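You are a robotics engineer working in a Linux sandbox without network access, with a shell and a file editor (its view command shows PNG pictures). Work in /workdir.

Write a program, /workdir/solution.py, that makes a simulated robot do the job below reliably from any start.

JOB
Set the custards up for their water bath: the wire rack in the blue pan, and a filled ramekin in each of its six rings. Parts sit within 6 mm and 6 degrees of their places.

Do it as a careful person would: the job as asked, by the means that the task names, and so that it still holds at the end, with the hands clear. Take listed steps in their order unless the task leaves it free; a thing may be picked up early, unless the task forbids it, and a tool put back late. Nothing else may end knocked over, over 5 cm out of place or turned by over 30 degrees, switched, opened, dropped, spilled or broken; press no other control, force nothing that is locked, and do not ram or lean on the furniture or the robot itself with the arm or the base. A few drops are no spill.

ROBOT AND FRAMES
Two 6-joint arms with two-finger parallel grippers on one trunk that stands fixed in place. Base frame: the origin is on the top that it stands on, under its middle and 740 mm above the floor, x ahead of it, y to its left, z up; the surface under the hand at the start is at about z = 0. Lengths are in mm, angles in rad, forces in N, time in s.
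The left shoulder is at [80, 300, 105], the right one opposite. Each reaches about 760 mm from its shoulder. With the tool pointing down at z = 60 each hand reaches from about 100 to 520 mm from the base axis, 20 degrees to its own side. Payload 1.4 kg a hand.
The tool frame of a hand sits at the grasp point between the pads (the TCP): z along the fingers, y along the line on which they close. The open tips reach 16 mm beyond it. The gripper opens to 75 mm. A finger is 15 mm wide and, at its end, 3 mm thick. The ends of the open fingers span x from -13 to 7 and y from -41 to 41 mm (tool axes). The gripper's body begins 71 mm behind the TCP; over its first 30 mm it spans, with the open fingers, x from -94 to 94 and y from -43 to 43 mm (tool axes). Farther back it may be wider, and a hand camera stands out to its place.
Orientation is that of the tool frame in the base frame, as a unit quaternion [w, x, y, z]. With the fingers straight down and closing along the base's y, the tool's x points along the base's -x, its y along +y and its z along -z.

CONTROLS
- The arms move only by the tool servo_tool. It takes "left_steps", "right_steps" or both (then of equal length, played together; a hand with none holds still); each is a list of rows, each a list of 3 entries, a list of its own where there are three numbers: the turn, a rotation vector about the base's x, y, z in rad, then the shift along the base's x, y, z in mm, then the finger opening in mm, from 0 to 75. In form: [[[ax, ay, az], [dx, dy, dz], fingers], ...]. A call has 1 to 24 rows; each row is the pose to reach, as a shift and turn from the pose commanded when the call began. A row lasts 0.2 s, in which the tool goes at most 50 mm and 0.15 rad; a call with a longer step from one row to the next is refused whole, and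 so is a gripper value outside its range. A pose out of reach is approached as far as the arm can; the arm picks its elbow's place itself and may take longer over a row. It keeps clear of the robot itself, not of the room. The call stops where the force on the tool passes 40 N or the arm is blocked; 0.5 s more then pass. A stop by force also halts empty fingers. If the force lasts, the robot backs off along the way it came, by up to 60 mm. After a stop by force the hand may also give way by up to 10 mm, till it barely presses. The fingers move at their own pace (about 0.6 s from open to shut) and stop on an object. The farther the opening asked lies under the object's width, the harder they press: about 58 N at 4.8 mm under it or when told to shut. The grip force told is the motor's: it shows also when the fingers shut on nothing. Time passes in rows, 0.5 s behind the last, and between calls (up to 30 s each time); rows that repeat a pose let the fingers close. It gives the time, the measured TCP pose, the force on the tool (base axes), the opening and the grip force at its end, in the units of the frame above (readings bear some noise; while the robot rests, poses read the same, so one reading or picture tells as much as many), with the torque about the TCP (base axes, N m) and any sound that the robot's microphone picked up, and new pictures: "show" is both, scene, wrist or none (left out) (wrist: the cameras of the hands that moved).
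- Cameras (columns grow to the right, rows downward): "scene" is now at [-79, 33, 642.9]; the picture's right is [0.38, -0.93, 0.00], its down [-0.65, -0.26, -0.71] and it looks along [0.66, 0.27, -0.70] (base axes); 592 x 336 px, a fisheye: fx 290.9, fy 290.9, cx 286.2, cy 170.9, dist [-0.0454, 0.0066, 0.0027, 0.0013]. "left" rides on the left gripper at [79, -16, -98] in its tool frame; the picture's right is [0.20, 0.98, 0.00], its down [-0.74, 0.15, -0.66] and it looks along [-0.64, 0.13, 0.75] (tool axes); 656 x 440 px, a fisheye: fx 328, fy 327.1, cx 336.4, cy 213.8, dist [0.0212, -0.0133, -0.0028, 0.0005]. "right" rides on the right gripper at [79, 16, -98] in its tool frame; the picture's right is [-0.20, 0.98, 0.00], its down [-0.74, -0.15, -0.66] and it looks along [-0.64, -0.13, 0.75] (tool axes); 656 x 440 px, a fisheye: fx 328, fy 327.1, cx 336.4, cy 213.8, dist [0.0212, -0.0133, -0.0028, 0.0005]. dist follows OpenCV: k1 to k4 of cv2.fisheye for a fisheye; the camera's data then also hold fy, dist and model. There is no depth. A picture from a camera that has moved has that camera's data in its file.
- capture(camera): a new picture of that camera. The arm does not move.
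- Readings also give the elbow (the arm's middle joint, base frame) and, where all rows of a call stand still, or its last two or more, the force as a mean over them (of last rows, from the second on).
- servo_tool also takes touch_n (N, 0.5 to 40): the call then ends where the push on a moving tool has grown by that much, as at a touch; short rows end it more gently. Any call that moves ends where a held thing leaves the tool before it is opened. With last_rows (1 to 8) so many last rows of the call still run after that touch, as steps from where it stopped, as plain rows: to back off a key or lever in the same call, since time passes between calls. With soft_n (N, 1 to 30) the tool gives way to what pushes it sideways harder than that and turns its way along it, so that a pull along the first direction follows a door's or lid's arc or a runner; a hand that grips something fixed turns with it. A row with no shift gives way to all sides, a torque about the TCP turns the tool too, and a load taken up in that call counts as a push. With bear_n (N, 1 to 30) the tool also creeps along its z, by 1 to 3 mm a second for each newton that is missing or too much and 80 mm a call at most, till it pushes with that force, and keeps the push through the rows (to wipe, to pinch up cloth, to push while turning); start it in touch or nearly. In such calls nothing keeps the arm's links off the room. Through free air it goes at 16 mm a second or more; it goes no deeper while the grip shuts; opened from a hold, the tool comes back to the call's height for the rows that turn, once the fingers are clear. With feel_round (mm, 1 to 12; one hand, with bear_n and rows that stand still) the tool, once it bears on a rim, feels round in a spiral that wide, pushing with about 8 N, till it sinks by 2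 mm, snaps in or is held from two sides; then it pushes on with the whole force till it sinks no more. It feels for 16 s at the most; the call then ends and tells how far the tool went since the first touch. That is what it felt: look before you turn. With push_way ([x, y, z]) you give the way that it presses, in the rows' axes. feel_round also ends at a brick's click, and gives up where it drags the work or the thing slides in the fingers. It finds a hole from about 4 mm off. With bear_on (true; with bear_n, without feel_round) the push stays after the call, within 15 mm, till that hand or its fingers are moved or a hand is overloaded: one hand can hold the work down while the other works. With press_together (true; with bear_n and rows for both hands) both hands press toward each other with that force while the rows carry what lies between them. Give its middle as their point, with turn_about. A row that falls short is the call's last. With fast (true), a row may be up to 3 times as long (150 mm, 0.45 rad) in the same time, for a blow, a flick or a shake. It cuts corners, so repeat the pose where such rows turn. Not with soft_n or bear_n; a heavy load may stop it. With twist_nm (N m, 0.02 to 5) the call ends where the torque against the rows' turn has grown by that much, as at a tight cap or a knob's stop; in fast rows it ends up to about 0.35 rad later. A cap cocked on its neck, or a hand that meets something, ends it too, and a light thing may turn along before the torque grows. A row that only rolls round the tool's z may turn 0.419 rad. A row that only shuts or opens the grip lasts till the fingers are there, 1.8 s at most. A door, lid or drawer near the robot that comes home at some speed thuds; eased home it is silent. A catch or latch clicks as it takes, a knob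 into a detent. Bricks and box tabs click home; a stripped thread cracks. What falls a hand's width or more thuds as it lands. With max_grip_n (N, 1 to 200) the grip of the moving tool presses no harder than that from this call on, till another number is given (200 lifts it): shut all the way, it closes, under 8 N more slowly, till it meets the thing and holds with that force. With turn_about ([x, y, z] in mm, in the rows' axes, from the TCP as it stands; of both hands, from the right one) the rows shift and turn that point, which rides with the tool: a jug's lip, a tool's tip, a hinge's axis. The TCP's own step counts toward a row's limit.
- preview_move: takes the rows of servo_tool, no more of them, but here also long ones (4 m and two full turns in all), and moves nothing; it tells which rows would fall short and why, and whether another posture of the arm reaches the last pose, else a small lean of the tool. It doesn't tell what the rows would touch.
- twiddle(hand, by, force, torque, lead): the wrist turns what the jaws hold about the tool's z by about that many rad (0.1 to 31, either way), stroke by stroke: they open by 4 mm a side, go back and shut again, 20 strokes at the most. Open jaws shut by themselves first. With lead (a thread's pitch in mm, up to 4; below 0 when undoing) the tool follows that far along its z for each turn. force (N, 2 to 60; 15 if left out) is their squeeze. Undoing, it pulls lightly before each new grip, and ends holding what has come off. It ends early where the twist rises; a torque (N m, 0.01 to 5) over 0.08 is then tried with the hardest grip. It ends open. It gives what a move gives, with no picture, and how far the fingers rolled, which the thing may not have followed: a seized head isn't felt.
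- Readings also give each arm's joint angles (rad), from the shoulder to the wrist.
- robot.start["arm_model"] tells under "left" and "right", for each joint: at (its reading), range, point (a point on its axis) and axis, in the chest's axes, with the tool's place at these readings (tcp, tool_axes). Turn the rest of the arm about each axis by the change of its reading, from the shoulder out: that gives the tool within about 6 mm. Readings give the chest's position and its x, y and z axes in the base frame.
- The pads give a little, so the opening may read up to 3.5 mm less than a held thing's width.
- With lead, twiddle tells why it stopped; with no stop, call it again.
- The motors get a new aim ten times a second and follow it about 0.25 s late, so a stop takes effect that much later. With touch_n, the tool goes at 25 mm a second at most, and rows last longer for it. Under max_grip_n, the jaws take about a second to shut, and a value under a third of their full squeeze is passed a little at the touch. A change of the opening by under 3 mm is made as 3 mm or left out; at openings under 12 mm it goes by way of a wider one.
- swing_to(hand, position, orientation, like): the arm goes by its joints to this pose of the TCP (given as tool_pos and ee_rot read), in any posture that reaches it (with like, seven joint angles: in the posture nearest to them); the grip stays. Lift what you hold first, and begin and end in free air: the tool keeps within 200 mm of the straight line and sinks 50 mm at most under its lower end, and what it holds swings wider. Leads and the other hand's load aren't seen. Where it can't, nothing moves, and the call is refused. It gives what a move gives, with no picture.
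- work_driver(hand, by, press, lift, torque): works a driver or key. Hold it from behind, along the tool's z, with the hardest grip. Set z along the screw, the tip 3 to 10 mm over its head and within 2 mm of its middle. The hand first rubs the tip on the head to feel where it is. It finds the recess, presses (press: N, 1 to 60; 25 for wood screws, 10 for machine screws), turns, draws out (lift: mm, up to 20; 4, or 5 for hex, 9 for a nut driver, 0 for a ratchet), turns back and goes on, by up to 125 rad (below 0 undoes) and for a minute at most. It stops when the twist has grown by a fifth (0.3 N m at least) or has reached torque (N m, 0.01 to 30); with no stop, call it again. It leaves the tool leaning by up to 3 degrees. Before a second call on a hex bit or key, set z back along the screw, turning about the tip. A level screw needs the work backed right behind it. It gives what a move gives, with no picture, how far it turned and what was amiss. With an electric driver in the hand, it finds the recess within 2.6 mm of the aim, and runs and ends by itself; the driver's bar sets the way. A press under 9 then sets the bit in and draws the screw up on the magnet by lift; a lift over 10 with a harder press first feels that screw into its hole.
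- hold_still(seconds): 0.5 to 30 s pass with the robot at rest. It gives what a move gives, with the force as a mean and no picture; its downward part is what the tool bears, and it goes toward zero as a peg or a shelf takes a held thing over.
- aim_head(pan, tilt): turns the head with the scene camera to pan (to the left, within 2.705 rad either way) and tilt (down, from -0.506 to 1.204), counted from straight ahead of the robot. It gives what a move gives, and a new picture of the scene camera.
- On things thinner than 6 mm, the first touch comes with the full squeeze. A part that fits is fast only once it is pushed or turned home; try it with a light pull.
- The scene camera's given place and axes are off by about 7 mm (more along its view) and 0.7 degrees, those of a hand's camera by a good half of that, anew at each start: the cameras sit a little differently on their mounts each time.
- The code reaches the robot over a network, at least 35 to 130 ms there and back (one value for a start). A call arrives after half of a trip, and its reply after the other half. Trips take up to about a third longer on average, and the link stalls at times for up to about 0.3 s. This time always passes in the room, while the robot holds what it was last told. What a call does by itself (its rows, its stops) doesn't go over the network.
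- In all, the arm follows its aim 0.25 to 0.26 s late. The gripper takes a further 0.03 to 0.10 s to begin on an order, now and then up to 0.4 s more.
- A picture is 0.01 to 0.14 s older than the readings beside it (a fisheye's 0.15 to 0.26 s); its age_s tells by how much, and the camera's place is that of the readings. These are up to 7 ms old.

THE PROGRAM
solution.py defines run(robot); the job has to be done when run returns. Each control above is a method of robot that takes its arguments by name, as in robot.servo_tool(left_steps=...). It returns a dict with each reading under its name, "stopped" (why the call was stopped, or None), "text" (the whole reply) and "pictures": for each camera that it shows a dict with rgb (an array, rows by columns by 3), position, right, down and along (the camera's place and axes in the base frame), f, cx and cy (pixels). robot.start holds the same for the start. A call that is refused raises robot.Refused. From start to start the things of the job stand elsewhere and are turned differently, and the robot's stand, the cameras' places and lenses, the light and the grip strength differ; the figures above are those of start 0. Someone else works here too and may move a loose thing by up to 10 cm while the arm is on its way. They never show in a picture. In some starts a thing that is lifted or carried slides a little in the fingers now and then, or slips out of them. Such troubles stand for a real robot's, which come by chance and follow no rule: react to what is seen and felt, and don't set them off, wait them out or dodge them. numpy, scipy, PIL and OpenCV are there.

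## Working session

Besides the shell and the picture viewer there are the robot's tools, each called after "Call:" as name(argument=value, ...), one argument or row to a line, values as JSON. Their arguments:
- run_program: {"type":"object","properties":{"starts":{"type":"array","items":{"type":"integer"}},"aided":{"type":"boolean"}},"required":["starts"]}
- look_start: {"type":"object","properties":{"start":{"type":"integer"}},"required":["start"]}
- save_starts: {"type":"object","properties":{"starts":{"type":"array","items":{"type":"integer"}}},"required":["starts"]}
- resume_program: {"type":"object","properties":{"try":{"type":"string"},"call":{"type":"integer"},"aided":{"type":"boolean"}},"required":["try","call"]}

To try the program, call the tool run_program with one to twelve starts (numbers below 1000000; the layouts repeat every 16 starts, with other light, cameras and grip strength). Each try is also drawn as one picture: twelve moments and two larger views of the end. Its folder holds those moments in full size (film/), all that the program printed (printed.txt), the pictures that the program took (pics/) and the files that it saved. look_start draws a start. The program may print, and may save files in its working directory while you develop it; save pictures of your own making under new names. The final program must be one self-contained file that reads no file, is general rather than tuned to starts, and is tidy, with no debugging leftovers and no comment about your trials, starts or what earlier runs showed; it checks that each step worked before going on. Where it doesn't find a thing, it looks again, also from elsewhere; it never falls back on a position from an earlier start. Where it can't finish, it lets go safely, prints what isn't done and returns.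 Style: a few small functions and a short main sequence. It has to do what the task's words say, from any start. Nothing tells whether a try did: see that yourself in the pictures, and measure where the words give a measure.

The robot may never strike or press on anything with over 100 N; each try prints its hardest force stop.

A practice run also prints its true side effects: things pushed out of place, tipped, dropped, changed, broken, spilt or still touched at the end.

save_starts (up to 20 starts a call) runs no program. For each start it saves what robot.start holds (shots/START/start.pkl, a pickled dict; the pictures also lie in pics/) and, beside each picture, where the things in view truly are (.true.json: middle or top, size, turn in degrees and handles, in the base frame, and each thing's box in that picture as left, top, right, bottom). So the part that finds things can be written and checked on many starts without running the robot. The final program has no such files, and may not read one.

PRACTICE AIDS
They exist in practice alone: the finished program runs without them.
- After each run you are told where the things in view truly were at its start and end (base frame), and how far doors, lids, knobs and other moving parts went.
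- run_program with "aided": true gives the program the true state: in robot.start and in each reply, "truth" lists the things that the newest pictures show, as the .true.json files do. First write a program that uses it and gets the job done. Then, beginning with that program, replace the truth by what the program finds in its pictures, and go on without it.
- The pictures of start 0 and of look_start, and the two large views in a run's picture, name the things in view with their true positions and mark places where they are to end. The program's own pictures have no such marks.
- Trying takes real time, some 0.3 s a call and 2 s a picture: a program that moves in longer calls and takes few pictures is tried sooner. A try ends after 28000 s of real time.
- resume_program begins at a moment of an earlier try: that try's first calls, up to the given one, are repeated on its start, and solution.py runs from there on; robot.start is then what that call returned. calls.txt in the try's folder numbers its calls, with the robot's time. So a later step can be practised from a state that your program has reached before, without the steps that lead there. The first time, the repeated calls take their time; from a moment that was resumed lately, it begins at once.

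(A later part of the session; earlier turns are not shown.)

```bash
cd /workdir; wc -l src/*.py; cat src/p4_task.py
```

```text
  126 src/p1_geom.py
  431 src/p2_vision.py
  194 src/p3_arm.py
  596 src/p4_task.py
 1347 total


# ---------------------------------------------------------------- moving about

WARY_Z = 175.0                   # of the empty hand while the rack may lie propped on the pan's rim
RIM_Z = 95.0, 132.0, 158.0       # of a carried ramekin: over the board, over the others, over the rack's handles
RACK_Z = 80.0                    # of the carried rack's feet
LYING_Z = 45.0                   # of the middle of a ramekin that has tipped over
APART = 250.0                    # between the middles of rack and pan when the one is clear of the other
RING_OPENING, WALL_OPENING, WIDE_OPENING = 46.0, 22.0, 68.0


def hand_pose(position, heading, lean):
    """The tool pointing down, its fingers leaning towards the heading."""
    return level_pose(position, heading) @ turn([0, -lean, 0]) @ POINTING_DOWN


def around(arm, heading, radius, height=0.0):
    return arm.base @ turn(UP * heading) @ shift([radius, 0, height])


def rise(arm, height=None):
    """Take the tool straight up, leaning it outwards as far as the reach demands."""
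    climb = (height or arm.cruise) - arm.tool[2, 3]
    if climb > 10:
        above = shift(UP * climb) @ arm.tool
        across = turn(UP * arm.bearing_to(above))[:3, 1]
        poses = [nudged(above, np.r_[-lean * across, 0, 0, 0]) for lean in range(0, 45, 4)]
        arm.move(next(filter(arm.reaches, poses), above), 30)


def park(arm):
    heading = 45 if arm.side == "left" else -30
    pose = hand_pose(around(arm, heading, 260, arm.cruise)[:3, 3], heading, 15)
    if gap(arm.tool, pose) > 15:
        rise(arm)
        arm.swing(pose)


def vantage(arm, target, swivel, back, height):
    """A tool pose from which the camera sees the target, the hand turned by about swivel from the arm's direction."""
    for z, farther, extra, lean in product((height, min(height, 135)), (0, 70, 140), (0, 40, -40, 70, -70), range(5, 50, 5)):
        heading = arm.bearing_to(target) + swivel + extra
        spot = level_pose(target[:3, 3], heading) @ shift([-back - farther - 2 * lean, 0, 0])
        spot = around(arm, arm.bearing_to(spot), max(gap(spot, arm.base), 175), z)
        pose = hand_pose(spot[:3, 3], heading, lean)
        right, down, ahead = apply(inverse(pose @ arm.mount), target[:3, 3])
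        if abs(right) < 0.7 * ahead and down > -0.45 * ahead and arm.reaches(pose):
            return pose
    raise Trouble("a thing lies out of reach")


def look_down_on(arm, target, swivel=0, back=20, height=None):
    pose = vantage(arm, target, swivel, back, height or arm.cruise)
    rise(arm)
    arm.swing(pose)
    return arm.look()


def grasp(arm, thing, pose, grip, opening, approach=(0, 0, 40)):
    """Bring the open fingers by way of the approach to the grip, both in the thing's frame, and shut them."""
    arm.set_fingers(opening)
    for share, pace in ((1, 25), (0.1, 12)):
        arm.move(pose @ shift(np.multiply(approach, share)) @ grip, pace)
        seen = locate(arm.look(), thing, pose)
        if gap(seen, pose) > 25:
            raise Trouble(f"the {thing.name} has been moved")
        pose = seen
    if np.linalg.norm(arm.settle(pose @ grip)[3:]) > 6:
        raise Trouble(f"the hand cannot get at the {thing.name}")
    arm.set_fingers(0)
    if not arm.holds:
        raise Trouble(f"the fingers missed the {thing.name}")
    arm.held = inverse(arm.tool) @ pose


def carry(arm, thing, pose, pace=25.0, within=np.inf):
    """Take what the hand holds to the pose and see how it sits in the fingers; gives the picture."""
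    arm.settle(pose, pace, within)
    view = arm.look()
    if not arm.holds:
        raise Trouble(f"the {thing.name} slipped out of the fingers")
    arm.held = inverse(arm.tool) @ locate(view, thing, arm.load)
    return view


def lower(arm, pose):
    """Ease the load down to the pose or till it rests, which the arm shows by lagging; gives the height left."""
    over, lag = arm.load[2, 3] - pose[2, 3], 0.0
    while over > 0.5 and lag < 10:
        step = min(max(over / 2, 5), 10)
        arm.move(shift(UP * (over - step)) @ pose)
        over, before = arm.load[2, 3] - pose[2, 3], over
        lag += step - (before - over)
    return over


def let_go(arm, opening):
    arm.set_fingers(opening)
    arm.move(shift(UP * 30) @ arm.tool, 12)
    rise(arm)


def free_hand(arm):
    """Put back what the hand still holds, along the way it came, and lift the hand clear."""
    if arm.holds:
        origin, *way = arm.trail or [arm.load]
        for pose in reversed(way):
            if gap(pose, arm.load) > 10 or pose[2, 3] > arm.load[2, 3] + 10:
                arm.move(pose, 20)
        lower(arm, shift(UP * -10) @ origin)
        let_go(arm, arm.width + 18)
    arm.held = np.eye(4)
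    rise(arm)


# ---------------------------------------------------------------- what is known of the table

class Job:
    def __init__(self, robot):
        self.robot, self.left, self.right = robot, Arm(robot, "left"), Arm(robot, "right")
        self.pan = self.rack = None
        self.setbacks = 0     # in the step at hand
        self.drift = np.array([2.0, -1.3])  # of the rack, in its axes, as the leaning hand bears down on it
        self.filled = set()   # numbers of the rings that hold a ramekin
        self.loose = []       # poses of the other ramekins
        self.spot = None      # where a ramekin can be stood for the time being

    @property
    def swerve(self):
        """By how much a look is turned, so that it comes from another side after a setback."""
        return (0, -25, 25)[self.setbacks % 3]

    def bath(self, *rings):
        """The rack as it looks in the pan, with the ramekins set so far and perhaps others in these rings."""
        return RACK._replace(outline=partial(bath_outline, self.filled.union(rings)), may_tilt=False)

    def seat(self, ring):
        return self.rack @ shift(RINGS[ring] + UP * SEAT_Z)

    def find_bath(self, view, *rings):
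        self.rack = locate(view, self.bath(*rings), self.rack, 130)
        self.pan = shift(UP * -PAN_FLOOR) @ self.rack

    def clearance(self, points):
        """Least distance from the points to the pan, the handles, the leaflet, the ramekins and the robot."""
        x, y, z = apply(inverse(self.pan), points).T
        gaps = [np.maximum(np.abs(box_distance(x, y, PAN_X, PAN_Y) + 3.5) - 3.5, z - PAN_H),
                np.maximum(box_distance(np.abs(x) - HANDLE_X, y, 6.5, 36), z - HANDLE_Z - 10),
                np.maximum(PAN_Y + 15 + 0.4 * z - y, np.abs(x) - 225)]
        posts = [(cup, RIM_R) for cup in self.loose + [self.seat(ring) for ring in self.filled]]
        posts += [(foot @ shift(UP * 300), 70) for foot in (self.left.base, self.right.base, np.eye(4))]
        for post, radius in posts:
            x, y, z = apply(inverse(post), points).T
            gaps.append(np.maximum(np.hypot(x, y) - radius, z))
        return np.min(gaps)


def table_views(job):
    """Pictures of the table: from the head with the arms out of the way, then from the hands."""
    park(job.left)
    park(job.right)
    for pan, tilt in ((0.0, 0.9), (-0.5, 0.9), (0.55, 0.85), (0.0, 1.15)):
        yield View(job.robot.aim_head(pan=pan, tilt=tilt)["pictures"]["scene"])
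    for arm, inwards in ((job.left, -1), (job.right, 1)):
        for heading, radius in product((-20, 20, 60), (400, 220)):
            yield look_down_on(arm, around(arm, inwards * heading, radius))
        park(arm)


def look_into_pan(job):
    return look_down_on(job.left, job.pan, heading_of(job.pan) + 90 - job.left.bearing_to(job.pan), 45)


def find_pan(job):
    for view in table_views(job):
        found = best_fit(view, pan_outline, candidates(view, PAN, np.array([350.0, 150, 0]), 350, 5), (1, 5, 20, 8))
        snap("head pan", view, [(pan_outline, found.pose)]); note("head pan", found.match, int(found.count), p6(found.pose))  # dev
        if found.match > 0.7 and found.count > 110:
            return levelled(facing(found.pose, -90, 180), 0)
    raise Trouble("cannot find the pan")


def sight_pan(job):
    """Find the pan with the hand's camera; if it is clear, also its far end from the posture that sets the rack in."""
    job.pan = locate(look_into_pan(job), PAN, job.pan, 130, LEVEL)
    if gap(job.rack, job.pan) > APART:
        end = job.pan @ shift([PAN_X, -30, 0])
        view = look_down_on(job.left, end, heading_of(end) - job.left.bearing_to(end), 25, 90)
        job.pan = locate(view, PAN, job.pan, 130, (0.5, 1, 6, 2))


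def find_rack(job):
    """Seek the rack on the table and, as it may have fallen there, on the pan's rim."""
    arm = job.left
    spots = [around(arm, *place) for place in ((40, 400), (10, 270), (70, 400), (5, 400), (-30, 400), (-60, 400))]
    for spot in spots if job.rack is None else [job.rack] + spots:
        for _ in range(2):   # what is only glimpsed gets a second look
            view = look_down_on(arm, spot)
            guesses = [pose for z in (0, 22, 45) for pose in candidates(view, RACK, np.r_[spot[:2, 3], z], 200, 5)]
            found = best_fit(view, rack_outline, guesses, LOOSE)
            found = best_fit(view, rack_outline, leanings(found.pose), LOOSE)
            snap("find rack", view, [(rack_outline, found.pose)]); note("find rack", found.match, int(found.count), p6(found.pose))  # dev
            if found.match > 0.7 and found.count > 200:
                return found.pose
            if found.match < 0.55:
                break
            spot = found.pose
    raise Trouble("cannot find the rack")


def calibrate(arm, thing, pose, height):
    """Learn the arm's errors from several views of a level thing; gives the thing's pose."""
    for count, (swivel, aside) in enumerate(((25, 50), (0, -60), (-35, 10))):
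        target = level_pose(pose[:3, 3], arm.bearing_to(pose)) @ shift([0, aside, 0])
        view = look_down_on(arm, target, swivel, 40)
        guesses = [view.pose @ turn([x, y, 0]) @ inverse(view.pose) @ pose for x, y in product((0, -4, 4, -8, 8), repeat=2)]
        seen = locate(view, thing, best_fit(view, thing.outline, guesses, LOOSE).pose, 60, LOOSE)
        pose = arm.learn(seen, height, count > 0)
    return pose


def fallen_ramekins(job, view):
    """The pose of a ramekin that lies tipped over outside the pan, in a list, if the picture shows one."""
    middles = [middle for middle in candidates(view, TIPPED, np.array([300.0, 50, LYING_Z]), 380, 24)
               if box_distance(*(inverse(job.pan) @ middle)[:2, 3], PAN_X, PAN_Y) > 0
               and all(gap(middle, cup) > 60 for cup in job.loose)]
    found = tipped_ramekin(view, middles)
    return [found.pose] if found.match > 0.75 and found.count > 75 else []


def find_ramekins(job):
    """Note the ramekins that are not in their rings: a fallen one first, then the nearest to the left arm."""
    seats = [job.seat(ring) for ring in job.filled]
    for view in table_views(job):
        cups = ramekins_in(view, np.array([350.0, 50]), 480, 20, AFAR)
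        job.loose = sorted((cup for cup in cups if all(gap(cup, seat) > 50 for seat in seats)),
                           key=partial(gap, job.left.base))
        if job.setbacks and len(job.loose + seats) < 6:
            job.loose[:0] = fallen_ramekins(job, view)
        if job.loose:
            job.spot = free_spot(job, view)
            return
    raise Trouble("cannot find another ramekin")


def free_spot(job, view):
    """A plain, free patch of the table that both arms reach with ease."""
    colour, handy = cv2.blur(view.blue, (5, 5)), shift([170, 10, 0])

    def cost(spot):
        disc = apply(spot, np.vstack([circle(radius, UP, 16)[0] for radius in (30, 60)]))
        return (gap(spot, handy) + 400 * np.ptp(read(colour, view.pixels(disc)[None]))
                + 5 * max(0, 90 - job.clearance(spot[None, :3, 3])))

    return shift(UP * CUP_H) @ min((shift([x, y, 0]) for x in range(140, 330, 15) for y in range(-110, 140, 15)), key=cost)


# ---------------------------------------------------------------- the rack

def ring_pinch(lean):
    """Fingers inside the two middle rings, both edges of each finger on the wire."""
    return hand_pose(UP * RING_Z, 0, lean) @ shift([7.5, 0, 4.5])


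def pick_rack(job):
    arm, sighted = job.left, job.rack
    seen = locate(look_down_on(arm, sighted), RACK, sighted, 130, LOOSE)
    seen = facing(seen, arm.bearing_to(seen) - 25 if gap(seen, job.pan) > APART else -90, 180)
    for height, rack, lean in product((RACK_Z, 50, 25), (seen, seen @ turn(UP * 180)), (8, 12, 16, 21, 2, 26)):
        if all(arm.reaches(stop @ ring_pinch(lean)) for stop in (rack, rack @ shift(UP * 40), levelled(rack, height))):
            break
    else:
        raise Trouble("the rack is out of reach")
    note("PICK RACK", height, lean, p6(rack))  # dev
    grasp(arm, RACK, rack, ring_pinch(lean), RING_OPENING)
    if gap(sighted, job.pan) < 30:
        # Seen together with the pan, and now again from this posture, the rack shows how far the two views differ.
        job.pan = shift(arm.load[:3, 3] - sighted[:3, 3]) @ job.pan
    carry(arm, RACK, levelled(arm.load, height), 15)


def set_in_pan(job):
    arm, rack = job.left, job.left.load
    if abs(heading_of(rack) - heading_of(job.pan)) > 20:
        # The rack is turned well short of the leaflet; the wrist allows the last of the turn only near the pan.
        aside = job.pan @ shift([-125, -55, RACK_Z])
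        spot = shift([min(rack[0, 3], aside[0, 3]), rack[1, 3], RACK_Z])
        turned = max(heading_of(aside), arm.bearing_to(spot) - 100)
        for heading in (heading_of(rack), (heading_of(rack) + turned) / 2):
            arm.move(spot @ turn(UP * heading))
        carry(arm, RACK, spot @ turn(UP * turned))
        carry(arm, RACK, aside)
    carry(arm, RACK, levelled(job.pan, RACK_Z))
    view = carry(arm, RACK, levelled(job.pan, job.pan[2, 3] + 62), 12, 2)
    hide_rack(view, arm.load)
    pan = fit(view, pan_outline, job.pan, (0.7, 2, 4, 2), 6)
    snap("pan", view, [(pan_outline, pan.pose)]); note("HOVER pan", pan.match, int(pan.count), p6(pan.pose), step_between(job.pan, pan.pose))  # dev
    if pan.match < 0.6 or gap(pan.pose, job.pan) > 10:
        raise Trouble("the pan is not where it was seen")
    place = levelled(pan.pose, pan.pose[2, 3] + PAN_FLOOR) @ shift([*-job.drift, 0])
    arm.settle(shift(UP * 28) @ place, 10, 1.5)
    if lower(arm, shift(UP * -2) @ place) > 12:
        raise Trouble("the rack has caught on the pan's rim")
    job.rack = arm.load
    let_go(arm, RING_OPENING)


def rack_in_place(job, just_set=False):
    """Whether the rack lies flat in the middle of the pan."""
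    view = look_into_pan(job)
    job.rack = facing(locate(view, job.bath()._replace(may_tilt=True), job.rack, 130), heading_of(job.pan), 180)
    pan = best_fit(view, pan_outline, around_guess(job.rack @ shift(UP * -PAN_FLOOR), 4), FLAT, 5)
    miss = inverse(pan.pose) @ job.rack
    note("RACK MISS", pan.match, step_between(pan.pose, job.rack), tilt_of(job.rack), job.rack[2, 3])  # dev
    if pan.match < 0.7 or tilt_of(job.rack) > 3.5 or job.rack[2, 3] > PAN_H / 2:
        return False
    if just_set:
        job.drift += miss[:2, 3] / 2
    return abs(heading_of(miss)) < 3 and gap(miss, np.eye(4)) < min(3.2 + job.setbacks / 2, 4.5)


def set_rack(job):
    job.left.cruise = WARY_Z
    job.pan = find_pan(job)
    job.rack = find_rack(job)
    if not job.left.sightings:
        job.rack = calibrate(job.left, RACK, job.rack, 0)
    if gap(job.rack, job.pan) > 30 or not rack_in_place(job):
        sight_pan(job)
        pick_rack(job)
        set_in_pan(job)
        if not rack_in_place(job, just_set=True):
            raise Trouble("the rack does not sit in the middle of the pan")
    job.left.cruise = TRAVEL_Z
    job.rack = calibrate(job.left, job.bath(), job.rack, PAN_FLOOR)


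# ---------------------------------------------------------------- the ramekins

def leeway(job, tool, opening=WALL_OPENING):
    """How far the fingers and the gripper's body stay off the board and everything else at this tool pose."""
    edges = [(7, 2.5, 16), (8, 7, -12), (8.5, 18, -40)], [(-5, 2.5, 16), (-24, 7, -10), (-46, 18, -42)]
    fingers = [finger_points(polyline(edge, 8)[0], side, opening) for side in (-1, 1) for edge in edges]
    points = apply(tool, np.vstack(fingers + list(product((-48, 14, 55, 94), (-40, 0, 40), (-75, -100)))))
    return min(job.clearance(points), points[:, 2].min() - 10)


def wall_pinch(side, lean):
    """Fingers flat on the wall at the ramekin's left or right side, their tips above the custard."""
    wall = shift([0, side * (RIM_R - 2.6), -4.5]) @ turn([-side * TAPER, 0, 0])
    return wall @ hand_pose([0, 0, 0], 0, lean) @ shift([1.5, 0, -11])


def waypoint(arm, cup):
    """The place near a ramekin's at which the arm moves freely."""
    return around(arm, np.clip(arm.bearing_to(cup), -60, 60), np.clip(gap(cup, arm.base) - 90, 260, 380))


def carry_height(job, start, end):
    """The least height at which a ramekin passes clear of everything from the one place to the other."""
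    foot = np.vstack([circle(RIM_R + 12, [x, y, -CUP_H], 16)[0] for x, y in np.linspace(start[:2, 3], end[:2, 3], 20)])
    heights = RIM_Z if len(job.loose) + len(job.filled) >= 5 else RIM_Z[1:]   # an unseen one may stand anywhere
    return next((z for z in heights if job.clearance(foot + UP * z) > 20), RIM_Z[-1])


def lift_for(job, arm, pose):
    """Lift the ramekin as high as its way to the pose demands; gives the pose at that height."""
    height = carry_height(job, arm.load, pose)
    if height > arm.load[2, 3] + 5:
        arm.move(levelled(arm.load, height + 3), 15)
    return levelled(pose, height)


def best_posture(job, arm, cup, grip):
    """The cost of working on a ramekin at this pose with this grip, and its frame turned to suit best."""
    options, height = [], carry_height(job, cup, waypoint(arm, cup))
    for swivel in range(-90, 91, 15):
        pose = facing(cup, arm.bearing_to(cup) + swivel)
        options.append((abs(swivel) / 8 + 3 * max(0, 12 - leeway(job, pose @ grip)), pose))
    for cost, pose in sorted(options, key=lambda option: option[0]):
        if all(arm.reaches(stop @ grip) for stop in (levelled(pose, height), pose @ shift(UP * 40), pose)):
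            return cost, pose
    return np.inf, cup


def best_pinch(job, arm, cup, goal):
    """The grip that suits both the ramekin and its goal best, and the ramekin's frame for it.

    After a setback, the two sides of the ramekin are favoured by turns.
    """
    best, shunned = (np.inf, None, None), (-1) ** job.setbacks
    for lean, side in product(range(12, 50, 5), (-1, 1)):
        if lean < best[0]:
            grip = wall_pinch(side, lean)
            cost, pose = best_posture(job, arm, cup, grip)
            if cost < np.inf:
                cost += lean + best_posture(job, arm, goal, grip)[0] + (side == shunned) * 5 * job.setbacks
            if cost < best[0] and arm.has_room(pose @ shift(UP * 40) @ grip, pose @ grip):
                best = (cost, grip, pose)
                note("   pinch", side, lean, cost, heading_of(pose) - arm.bearing_to(pose))  # dev
    if best[1] is None:
        raise Trouble("a ramekin is out of reach")
    return best[1:]


def sight_tipped(job, arm, place):
    """The pose of a ramekin that leans or lies near this place, from the side that shows most of it."""
    middle = levelled(place @ shift(UP * -CUP_H / 2), LYING_Z)
    views = (look_down_on(arm, middle, swivel + job.swerve) for swivel in (-45, 0, 45))
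    found = max((tipped_ramekin(view, around_guess(middle, 15)) for view in views), key=merit)
    return found.pose if merit(found) > 55 else None


def sight_ramekin(job, arm, guess):
    """The pose of the loose ramekin near the guess, seen from close by; its neighbours are noted too."""
    seats = [job.seat(ring) for ring in job.filled]
    seen = ramekins_in(look_down_on(arm, guess), guess[:3, 3], 170, 8, LOOSE)
    seen = [cup for cup in seen if all(gap(cup, seat) > 40 for seat in seats)]
    cup = min((cup for cup in seen if gap(cup, guess) < 60 and tilt_of(cup) < 25), key=partial(gap, guess), default=None)
    if cup is None and job.setbacks:
        cup = sight_tipped(job, arm, guess)
    if cup is None:
        raise Trouble("a ramekin is not where it was seen")
    seen = [other for other in seen if other is not cup and (tilt_of(cup) < 25 or gap(other, cup) > 55)]
    job.loose = seen + [other for other in job.loose if all(gap(other, known) > 55 for known in seen + [cup, guess])]
    return cup


def first_workable(job, arm, grips, approach):
    """The first of these pairs of a ramekin's pose and a grip that the open hand can get to."""
    for pose, grip in grips:
        stops = pose @ shift(approach) @ grip, pose @ grip
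        if all(leeway(job, stop, WIDE_OPENING) > 3 and arm.reaches(stop) for stop in stops) and arm.has_room(*stops):
            return pose, grip
    return None, None


def stand_up(job, arm, cup):
    """Take a lying ramekin between foot and rim, and let it rock upright on the free spot; gives whether there was room."""
    approach, edge = (60, 0, 0), shift([-FOOT_R, 0, -CUP_H])
    spins = sorted((cup @ turn(UP * spin) for spin in range(0, 360, 10)), key=lambda pose: -pose[2, 0])[:9]
    grips = [shift(UP * -CUP_H / 2) @ turn([0, cant - 90, 0]) @ turn(UP * roll) @ shift([12, 0, -back])
             for cant, back, roll in product((0, -10, 10), (14, 30), (-90, 90))]
    cup, grip = first_workable(job, arm, product(spins, grips), approach)
    if cup is None:
        return False
    note("STAND UP", arm.side, p6(cup), p6(cup @ grip))  # dev
    grasp(arm, TIPPED, cup, grip, WIDE_OPENING, approach)
    grip, arm.held = inverse(arm.held), np.eye(4)
    rise(arm, WARY_Z)
    on_edge = [facing(job.spot, arm.bearing_to(job.spot) + 180 + swivel) @ edge @ turn([0, -40, 0]) @ inverse(edge)
               for swivel in (30, -30, 60, -60, 0)]
    arm.swing(hand_pose(job.spot[:3, 3] + UP * 125, arm.bearing_to(job.spot), 25))
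    rest, _ = first_workable(job, arm, [(shift(UP * 10) @ pose, grip) for pose in on_edge], approach)
    if rest is None:
        raise Trouble("there is no room to stand a ramekin up")
    arm.move(shift(UP * 90) @ rest @ grip, 20)
    arm.settle(shift(UP * 12) @ rest @ grip, 15)
    lower(arm, shift(UP * -18) @ rest @ grip)
    arm.set_fingers(WIDE_OPENING)
    arm.move(arm.tool @ shift(UP * -60), 8)
    return True


def pick_ramekin(job, arm, cup, goal):
    """Take up the loose ramekin nearest to that pose, with a grip that also suits the goal."""
    cup = sight_ramekin(job, arm, cup)
    if tilt_of(cup) > 55 and stand_up(job, arm, cup):
        raise Trouble("a ramekin had tipped over and was stood up")
    grip, cup = best_pinch(job, arm, cup, goal)
    grasp(arm, RAMEKIN, cup, grip, WALL_OPENING + 6)
    carry(arm, RAMEKIN, shift(UP * 25) @ cup, 8)
    carry(arm, RAMEKIN, lift_for(job, arm, waypoint(arm, cup)), 20)


def set_on_table(job, arm, spot):
    spot = best_posture(job, arm, spot, inverse(arm.held))[1]
    arm.move(lift_for(job, arm, waypoint(arm, spot)))
    carry(arm, RAMEKIN, lift_for(job, arm, spot), 20)
    carry(arm, RAMEKIN, shift(UP * 22) @ spot, 15)
    lower(arm, shift(UP * -8) @ spot)
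    cup = arm.load
    let_go(arm, WALL_OPENING)
    return cup


def sight_ring(job, pose, pace, within=np.inf):
    """Carry the ramekin to the pose, and find the rack anew in the same picture."""
    view = carry(job.left, RAMEKIN, pose, pace, within)
    hide_ramekin(view, job.left.load)
    job.find_bath(view)


def set_in_ring(job, ring):
    arm = job.left
    sight_ring(job, lift_for(job, arm, waypoint(arm, job.seat(ring))), 25)
    seat = best_posture(job, arm, job.seat(ring), inverse(arm.held))[1]
    sight_ring(job, lift_for(job, arm, seat), 20, 3)
    for _ in range(3):
        for height in (45, 27):
            sight_ring(job, shift(UP * height) @ facing(job.seat(ring), heading_of(seat)), 12, 2)
        seat = facing(job.seat(ring), heading_of(seat))
        arm.settle(shift(UP * 24) @ seat, within=1.5)
        over = lower(arm, shift(UP * -2) @ seat)
        note("OVER", over, step_between(seat, arm.load))  # dev
        if over < 12:
            return let_go(arm, WALL_OPENING)
    raise Trouble("a ramekin has caught on its ring")


def inspect_ring(job, ring):
    """Note whether a ramekin sits right in the ring; if something else is in the ring's way, gives its pose."""
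    job.filled.discard(ring)
    view = look_down_on(job.left, job.seat(ring), job.swerve, 10)
    job.find_bath(view, ring)
    seat = job.seat(ring)
    cup = fit(view, partial(ramekin_outline, in_ring=True), seat, CLOSE, 4)
    placed = inverse(seat) @ cup.pose
    snap("seated", view, [(partial(ramekin_outline, in_ring=True), cup.pose)]); note("RING", ring, cup.match, int(cup.count), placed[:3, 3], tilt_of(placed))  # dev
    if cup.match > 0.7 and tilt_of(placed) < 5 and np.hypot(*placed[:2, 3]) < 6 and abs(placed[2, 3]) < 6:
        job.filled.add(ring)
        return None
    for cup in ramekins_in(view, seat[:3, 3], 100, 5, LOOSE):
        if gap(cup, seat) < 85:
            return cup
    bare = fit(view, partial(empty_ring_outline, ring, job.filled), job.rack, FIXED, 1)
    note("BARE", ring, bare.match, int(bare.count))  # dev
    return None if bare.match > 0.55 and bare.count > 12 else seat


def fetch_ramekin(job):
    """The pose of a ramekin that the left arm can take; one that is too far is first brought nearer."""
    find_ramekins(job)
    if len(job.loose) + len(job.filled) < 6 and job.setbacks < 8:   # one that fell into the pan is hard to see from afar
        for ring in sorted(set(range(6)) - job.filled):
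            astray = inspect_ring(job, ring)
            if astray is not None:
                return astray
    cup = job.loose[job.setbacks // 3 % len(job.loose)]
    arm = min(job.left, job.right, key=lambda arm: gap(cup, arm.base))
    if gap(cup, job.left.base) > 460 or (arm is job.right and (cup[0, 3] < 120 or job.setbacks % 3 == 2)):
        park(job.left)
        if not arm.sightings and job.setbacks < 2:
            calibrate(arm, job.bath(), job.rack, PAN_FLOOR)
        note("RELAY", arm.side, p6(cup), p6(job.spot))  # dev
        pick_ramekin(job, arm, cup, job.spot)
        cup = set_on_table(job, arm, job.spot)
    park(job.right)
    return cup


def fill_ring(job, ring):
    park(job.right)
    astray = inspect_ring(job, ring)
    if ring not in job.filled:
        cup = fetch_ramekin(job) if astray is None else astray
        note("FILL", ring, p6(cup))  # dev
        pick_ramekin(job, job.left, cup, job.seat(ring))
        set_in_ring(job, ring)
        inspect_ring(job, ring)
    if ring not in job.filled:
        raise Trouble(f"the ramekin does not sit right in ring {ring + 1}")


# ---------------------------------------------------------------- the job

def persist(job, step, *arguments):
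    """Try a step till it works, freeing the hands after each setback; gives whether it did."""
    for job.setbacks in range(12):
        try:
            for arm in (job.left, job.right):
                free_hand(arm)
            step(job, *arguments)
            return True
        except (Trouble, job.robot.Refused) as trouble:
            print("Setback:", trouble)
            note("SETBACK", job.left.reading["time_s"], trouble)  # dev
    return False


def stand_clear(job):
    park(job.left)
    park(job.right)


def run(robot):
    job = Job(robot)
    if persist(job, set_rack):
        for ring in list(range(6)) * 2:   # the second round checks each ring once more
            persist(job, fill_ring, ring)
        empty = [ring + 1 for ring in range(6) if ring not in job.filled]
        print(f"Not done: no ramekin sits in rings {empty}." if empty else "The rack and all six ramekins are set.")
    else:
        print("Not done: the rack is not in the pan, and no ramekin is set.")
    persist(job, stand_clear)
```

```bash
cd /workdir; cat src/p3_arm.py; cat src/p1_geom.py
```

```text
# ---------------------------------------------------------------- the arms

JOINTS = [0, 1, 3, 4, 5, 6]
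POINTING_DOWN = turn([0, 180, 0])
TRAVEL_Z = 150.0
MM_PER_DEGREE = np.array([3, 3, 3, 1, 1, 1])

# A thing seen in the tool frame, the true height of its origin if known, and whether
# it is the thing of the sighting before.
Sighting = namedtuple("Sighting", "joints pose height again")


class Arm:
    """One arm, its camera, and a running estimate of how far its joints' readings are off."""

    def __init__(self, robot, side):
        self.robot, self.side, self.reading = robot, side, robot.start
        model, chest = robot.start["arm_model"][side], robot.start["chest position"]
        self.rest, self.limits = (np.degrees(model[key])[JOINTS] for key in ("at", "range"))
        self.axes = unit(np.array(model["axis"])[JOINTS])
        self.points = np.array(model["point"])[JOINTS] + chest
        self.rest_tool = frame(np.add(model["tcp"], chest), model["tool_axes"])
        self.base = shift(self.points[0] * [1, 1, 0])
        self.errors = np.zeros(9)
        self.sightings = []
        self.opening = min(self.width, 75.0)
        self.cruise = TRAVEL_Z   # height at which the empty hand travels
        self.held = np.eye(4)    # pose of what the hand holds, in the tool frame
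        self.trail = []          # poses that it was taken to since it was grasped
        self.mount = self.measure_mount(robot.start["pictures"][side])

    @property
    def joints(self):
        return np.degrees(self.reading[self.side + "_joint angles"])[JOINTS]

    @property
    def width(self):
        return self.reading[self.side + "_grip_width"]

    @property
    def holds(self):
        return self.opening == 0 and self.width > 1.5

    @property
    def tool(self):
        return self.true_tool(self.joints, self.errors)

    @property
    def load(self):
        """The pose of what the hand holds; of the tool, if it holds nothing."""
        return self.tool @ self.held

    def bearing_to(self, pose):
        return bearing(pose[:3, 3] - self.base[:3, 3])

    def chain(self, joints):
        """The tool's pose at these joint angles, and how it changes with each of them."""
        pose, points, axes = np.eye(4), [], []
        for point, axis, angle in zip(self.points, self.axes, joints - self.rest):
            points.append(apply(pose, point))
            axes.append(pose[:3, :3] @ axis)
            link = turn(axis * angle)
            link[:3, 3] = point - link[:3, :3] @ point
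            pose = pose @ link
        pose = pose @ self.rest_tool
        return pose, np.hstack([axes, np.radians(np.cross(axes, pose[:3, 3] - points))]).T

    def true_tool(self, joints, errors):
        return shift(errors[6:]) @ self.chain(joints + errors[:6])[0]

    def solve(self, pose, joints=None, margin=0.5):
        """Joint readings that bring the tool to the pose or near it, and the miss that is left."""
        if joints is None:
            joints = self.rest + np.eye(6)[0] * self.axes[0, 2] * self.bearing_to(pose)
        low, high = self.limits[:, 0] + margin, self.limits[:, 1] - margin
        for _ in range(25):
            reached, slope = self.chain(joints + self.errors[:6])
            miss = step_between(shift(self.errors[6:]) @ reached, pose) * MM_PER_DEGREE
            if np.linalg.norm(miss) < 0.05:
                break
            slope, damping = slope * MM_PER_DEGREE[:, None], 0.01 + 0.02 * np.linalg.norm(miss)
            for _ in range(2):
                step = np.linalg.solve(slope.T @ slope + damping * np.eye(6), slope.T @ miss)
                slope[:, np.where(step < 0, joints <= low, joints >= high)] = 0
            joints = np.clip(joints + step * min(1, 30 / (np.abs(step).max() + 1e-9)), low, high)
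        return joints, np.linalg.norm(miss)

    def reaches(self, pose):
        """Whether the arm takes the pose with ease; the straighter its elbow, the less its wrist bends."""
        joints, miss = self.solve(pose, margin=3.0)
        return miss < 0.5 and joints[3] + self.errors[3] < min(70 + 0.28 * joints[2], 88)

    def has_room(self, *poses):
        """Whether the tool gets to these poses, one after the other, without the arm meeting the robot itself."""
        return "would meet" not in self.robot.preview_move(**self.rows(step_between(self.tool, p) for p in poses))["text"]

    def measure_mount(self, picture):
        """The camera's pose in the tool frame, from where its picture shows the fingers."""
        view = View(picture)
        guesses = [shift(along * view.pose[:3, 2]) @ self.tool for along in (-12, -4, 4, 12)]
        fingers = best_fit(view, lambda eye: finger_outline(self.width), guesses, (0.3, 0.3, 15, 15), 4)
        return inverse(fingers.pose if fingers.match > 0.5 else self.tool) @ view.pose

    def look(self):
        """A picture from the hand, taken once the arm has come to rest."""
        before = self.tool  # dev
        self.reading = self.robot.hold_still(seconds=0.5)
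        if np.abs(step_between(before, self.tool)).max() > 0.5: note("CREPT", step_between(before, self.tool))  # dev
        view = View(self.robot.capture(camera=self.side)["pictures"][self.side], self.tool @ self.mount)
        hide_fingers(view, self.tool, self.width)
        return view

    def learn(self, pose, height, again):
        """Refine the joints' errors from a level thing just seen; gives its corrected pose."""
        seen = inverse(self.tool) @ pose
        self.sightings.append(Sighting(self.joints, seen, height, again))

        def misfit(errors):
            poses = [self.true_tool(s.joints, errors) @ s.pose for s in self.sightings]
            terms = [errors[:6] / [1.5, 1.5, 1.5, 3, 3, 3],
                     (self.true_tool(self.rest, errors) - self.rest_tool)[:3, 3] / 5]
            for s, now, before in zip(self.sightings, poses, poses[:1] + poses):
                terms.append(np.arcsinh(np.r_[np.degrees(now[:2, 2]) / 0.6, (now[2, 3] - s.height) / 2]))
                if s.again:
                    terms.append(np.arcsinh(step_between(before, now)[2:5] / [0.6, 2.5, 2.5]))
            return np.concatenate(terms)

        self.errors = least_squares(misfit, self.errors, max_nfev=30).x
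        note("learn", self.side, self.errors, p6(self.tool @ seen))  # dev
        return self.tool @ seen

    def rows(self, steps):
        return {self.side + "_steps": [[np.radians(step[:3]).tolist(), step[3:].tolist(), self.opening] for step in steps]}

    def send(self, steps):
        self.reading = self.robot.servo_tool(**self.rows(steps))
        if self.reading["stopped"]:
            raise Trouble(self.reading["stopped"])

    def play(self, path):
        """Drive through these joint readings, a row each; if the hand stays far behind, stop pressing."""
        poses = [self.chain(joints)[0] for joints in [self.joints, *path]]
        for first in range(0, len(path), 24):
            self.send([step_between(poses[first], pose) for pose in poses[first + 1:first + 25]])
        lag = step_between(poses[-1], self.chain(self.joints)[0])
        behind = np.linalg.norm(lag[3:] * [1, 1, 0.5])
        if behind > 14:
            self.send([lag * share for share in eased(np.linalg.norm(lag * MM_PER_DEGREE) / 15)])
        if behind > 28:
            raise Trouble("the hand is held up")

    def move(self, pose, pace=25.0):
        """Take the load straight to the pose, by at most pace mm a row."""
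        start = self.load
        self.trail.append(start)
        step = step_between(start, pose)
        length = max(np.linalg.norm(step[3:]), np.linalg.norm(step[:3]) * 6)
        path = [self.joints]
        for share in eased(length / pace):
            path.append(self.solve(nudged(start, step * share) @ inverse(self.held), path[-1])[0])
        self.play(path[1:])

    def settle(self, pose, pace=15.0, within=2.0):
        """Move to the pose, then take up what the soft joints leave over; gives the step that is still missing."""
        self.move(pose, pace)
        pushed = np.zeros(6)
        for _ in range(3):
            miss = step_between(self.load, pose)
            pushed += 0.7 * miss
            if np.linalg.norm(miss * [2, 2, 2, 1, 1, 1]) < within or np.hypot(*pushed[3:5]) > 10 or pushed[5] < -12:
                break
            self.move(nudged(self.load, 0.7 * miss))
        return step_between(self.load, pose)

    def swing(self, pose):
        """Take the tool to the pose by turning the joints evenly; with a load, at half the speed."""
        start, end = self.joints, self.solve(pose)[0]
        probe = [self.chain(joints)[0] for joints in np.linspace(start, end, 9)]
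        steps = np.array([step_between(a, b) for a, b in zip(probe, probe[1:])])
        rows = 8 * max(np.linalg.norm(steps[:, :3], axis=1).max() / 7.5, np.linalg.norm(steps[:, 3:], axis=1).max() / 44)
        self.play([start + (end - start) * share for share in eased(rows * (1 + self.holds))])

    def set_fingers(self, opening):
        self.opening, self.held, self.trail = opening, np.eye(4), []
        self.play([self.joints] * 4)


def eased(rows):
    """Shares of a way, a row each, that start and end gently and never step over 1 / rows."""
    count = int(np.ceil(rows)) + 2
    steps = np.minimum(np.minimum(np.arange(count), np.arange(count)[::-1]) + 1, 3.0)
    return np.r_[np.cumsum(steps) / steps.sum(), 1.0]
"""Set the wire rack in the blue pan, then a filled ramekin in each of its six rings.

The head camera tells roughly where things are. Every grasp and every setting down is
steered by the hand's camera, which fits outline models of the things to its pictures.
Lengths are in mm, angles in degrees unless named otherwise; poses are 4 x 4 matrices.
"""
from collections import namedtuple
from functools import partial
from itertools import product

import cv2
import numpy as np
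from scipy.optimize import least_squares
from scipy.spatial.transform import Rotation

UP = np.array([0.0, 0.0, 1.0])

# Ramekin: the origin is in the middle of its rim.
RIM_R, BEAD_R, CUP_H, TAPER = 44.2, 2.0, 49.0, 5.0
FOOT_R, FOOT_DEPTH, CUSTARD_R, CUSTARD_DEPTH = 40.7, 44.3, 35.9, 16.5
# Rack and pan: the origin is under the middle, x runs along the long side.
RING_R, RING_Z, BAR_Z, HANDLE_X, HANDLE_Z = 44.75, 28.3, 8.7, 156.0, 88.0
RINGS = [np.array([x, y, 0.0]) for y in (54.0, -54.0) for x in (-108.0, 0.0, 108.0)]
SEAT_Z = 57.7
PAN_X, PAN_Y, PAN_H, PAN_FLANGE, PAN_FLOOR = 173.0, 118.0, 50.0, 8.0, 3.5


# ---------------------------------------------------------------- geometry

def unit(v):
    return v / (np.linalg.norm(v, axis=-1, keepdims=True) + 1e-12)


def turn(vector):
    """Pose that turns by a rotation vector given in degrees."""
    pose = np.eye(4)
    pose[:3, :3] = cv2.Rodrigues(np.radians(np.asarray(vector, float)))[0]
    return pose


def shift(vector):
    pose = np.eye(4)
    pose[:3, 3] = vector
    return pose


def frame(position, axes):
    pose = shift(position)
    pose[:3, :3] = Rotation.from_matrix(np.transpose(axes)).as_matrix()
    return pose


def inverse(pose):
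    return np.linalg.inv(pose)


def apply(pose, points):
    return np.asarray(points) @ pose[:3, :3].T + pose[:3, 3]


def rotation_of(pose):
    return Rotation.from_matrix(pose[:3, :3]).as_rotvec(degrees=True)


def nudged(pose, step):
    """The pose turned about its origin by step[:3] and shifted by step[3:], in base axes."""
    return shift(pose[:3, 3] + step[3:]) @ turn(step[:3]) @ shift(-pose[:3, 3]) @ pose


def step_between(start, end):
    return np.r_[rotation_of(end @ inverse(start)), end[:3, 3] - start[:3, 3]]


def level_pose(position, yaw=0.0):
    return shift(position) @ turn(UP * yaw)


def bearing(vector):
    return np.degrees(np.arctan2(vector[1], vector[0]))


def heading_of(pose):
    return bearing(pose[:3, 0])


def facing(pose, heading, period=0.01):
    """The pose turned about its own z, by a multiple of the period, to face the heading."""
    angle = bearing(pose[:3, :3].T @ turn(UP * heading)[:3, 0])
    return pose @ turn(UP * period * round(angle / period))


def levelled(pose, height):
    return level_pose([*pose[:2, 3], height], heading_of(pose))


def tilt_of(pose):
    return np.degrees(np.arccos(np.clip(pose[2, 2], -1, 1)))


def gap(a, b):
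    """Distance between two poses seen from above."""
    return np.linalg.norm(a[:2, 3] - b[:2, 3])


def box_distance(x, y, half_x, half_y):
    return np.maximum(np.abs(x) - half_x, np.abs(y) - half_y)


def polyline(corners, spacing):
    """Points along a line through the corners, and its direction at each."""
    points, along = [], []
    for a, b in zip(np.array(corners[:-1], float), np.array(corners[1:], float)):
        n = max(1, round(np.linalg.norm(b - a) / spacing))
        points.append(a + np.outer((np.arange(n) + 0.5) / n, b - a))
        along.append(np.tile(unit(b - a), (n, 1)))
    return np.vstack(points), np.vstack(along)


def circle(radius, centre, n=48):
    a = np.arange(n) * 2 * np.pi / n
    return radius * np.c_[np.cos(a), np.sin(a), 0 * a] + centre, np.c_[-np.sin(a), np.cos(a), 0 * a]


def joined(curves):
    return tuple(np.vstack(part) for part in zip(*curves))
```

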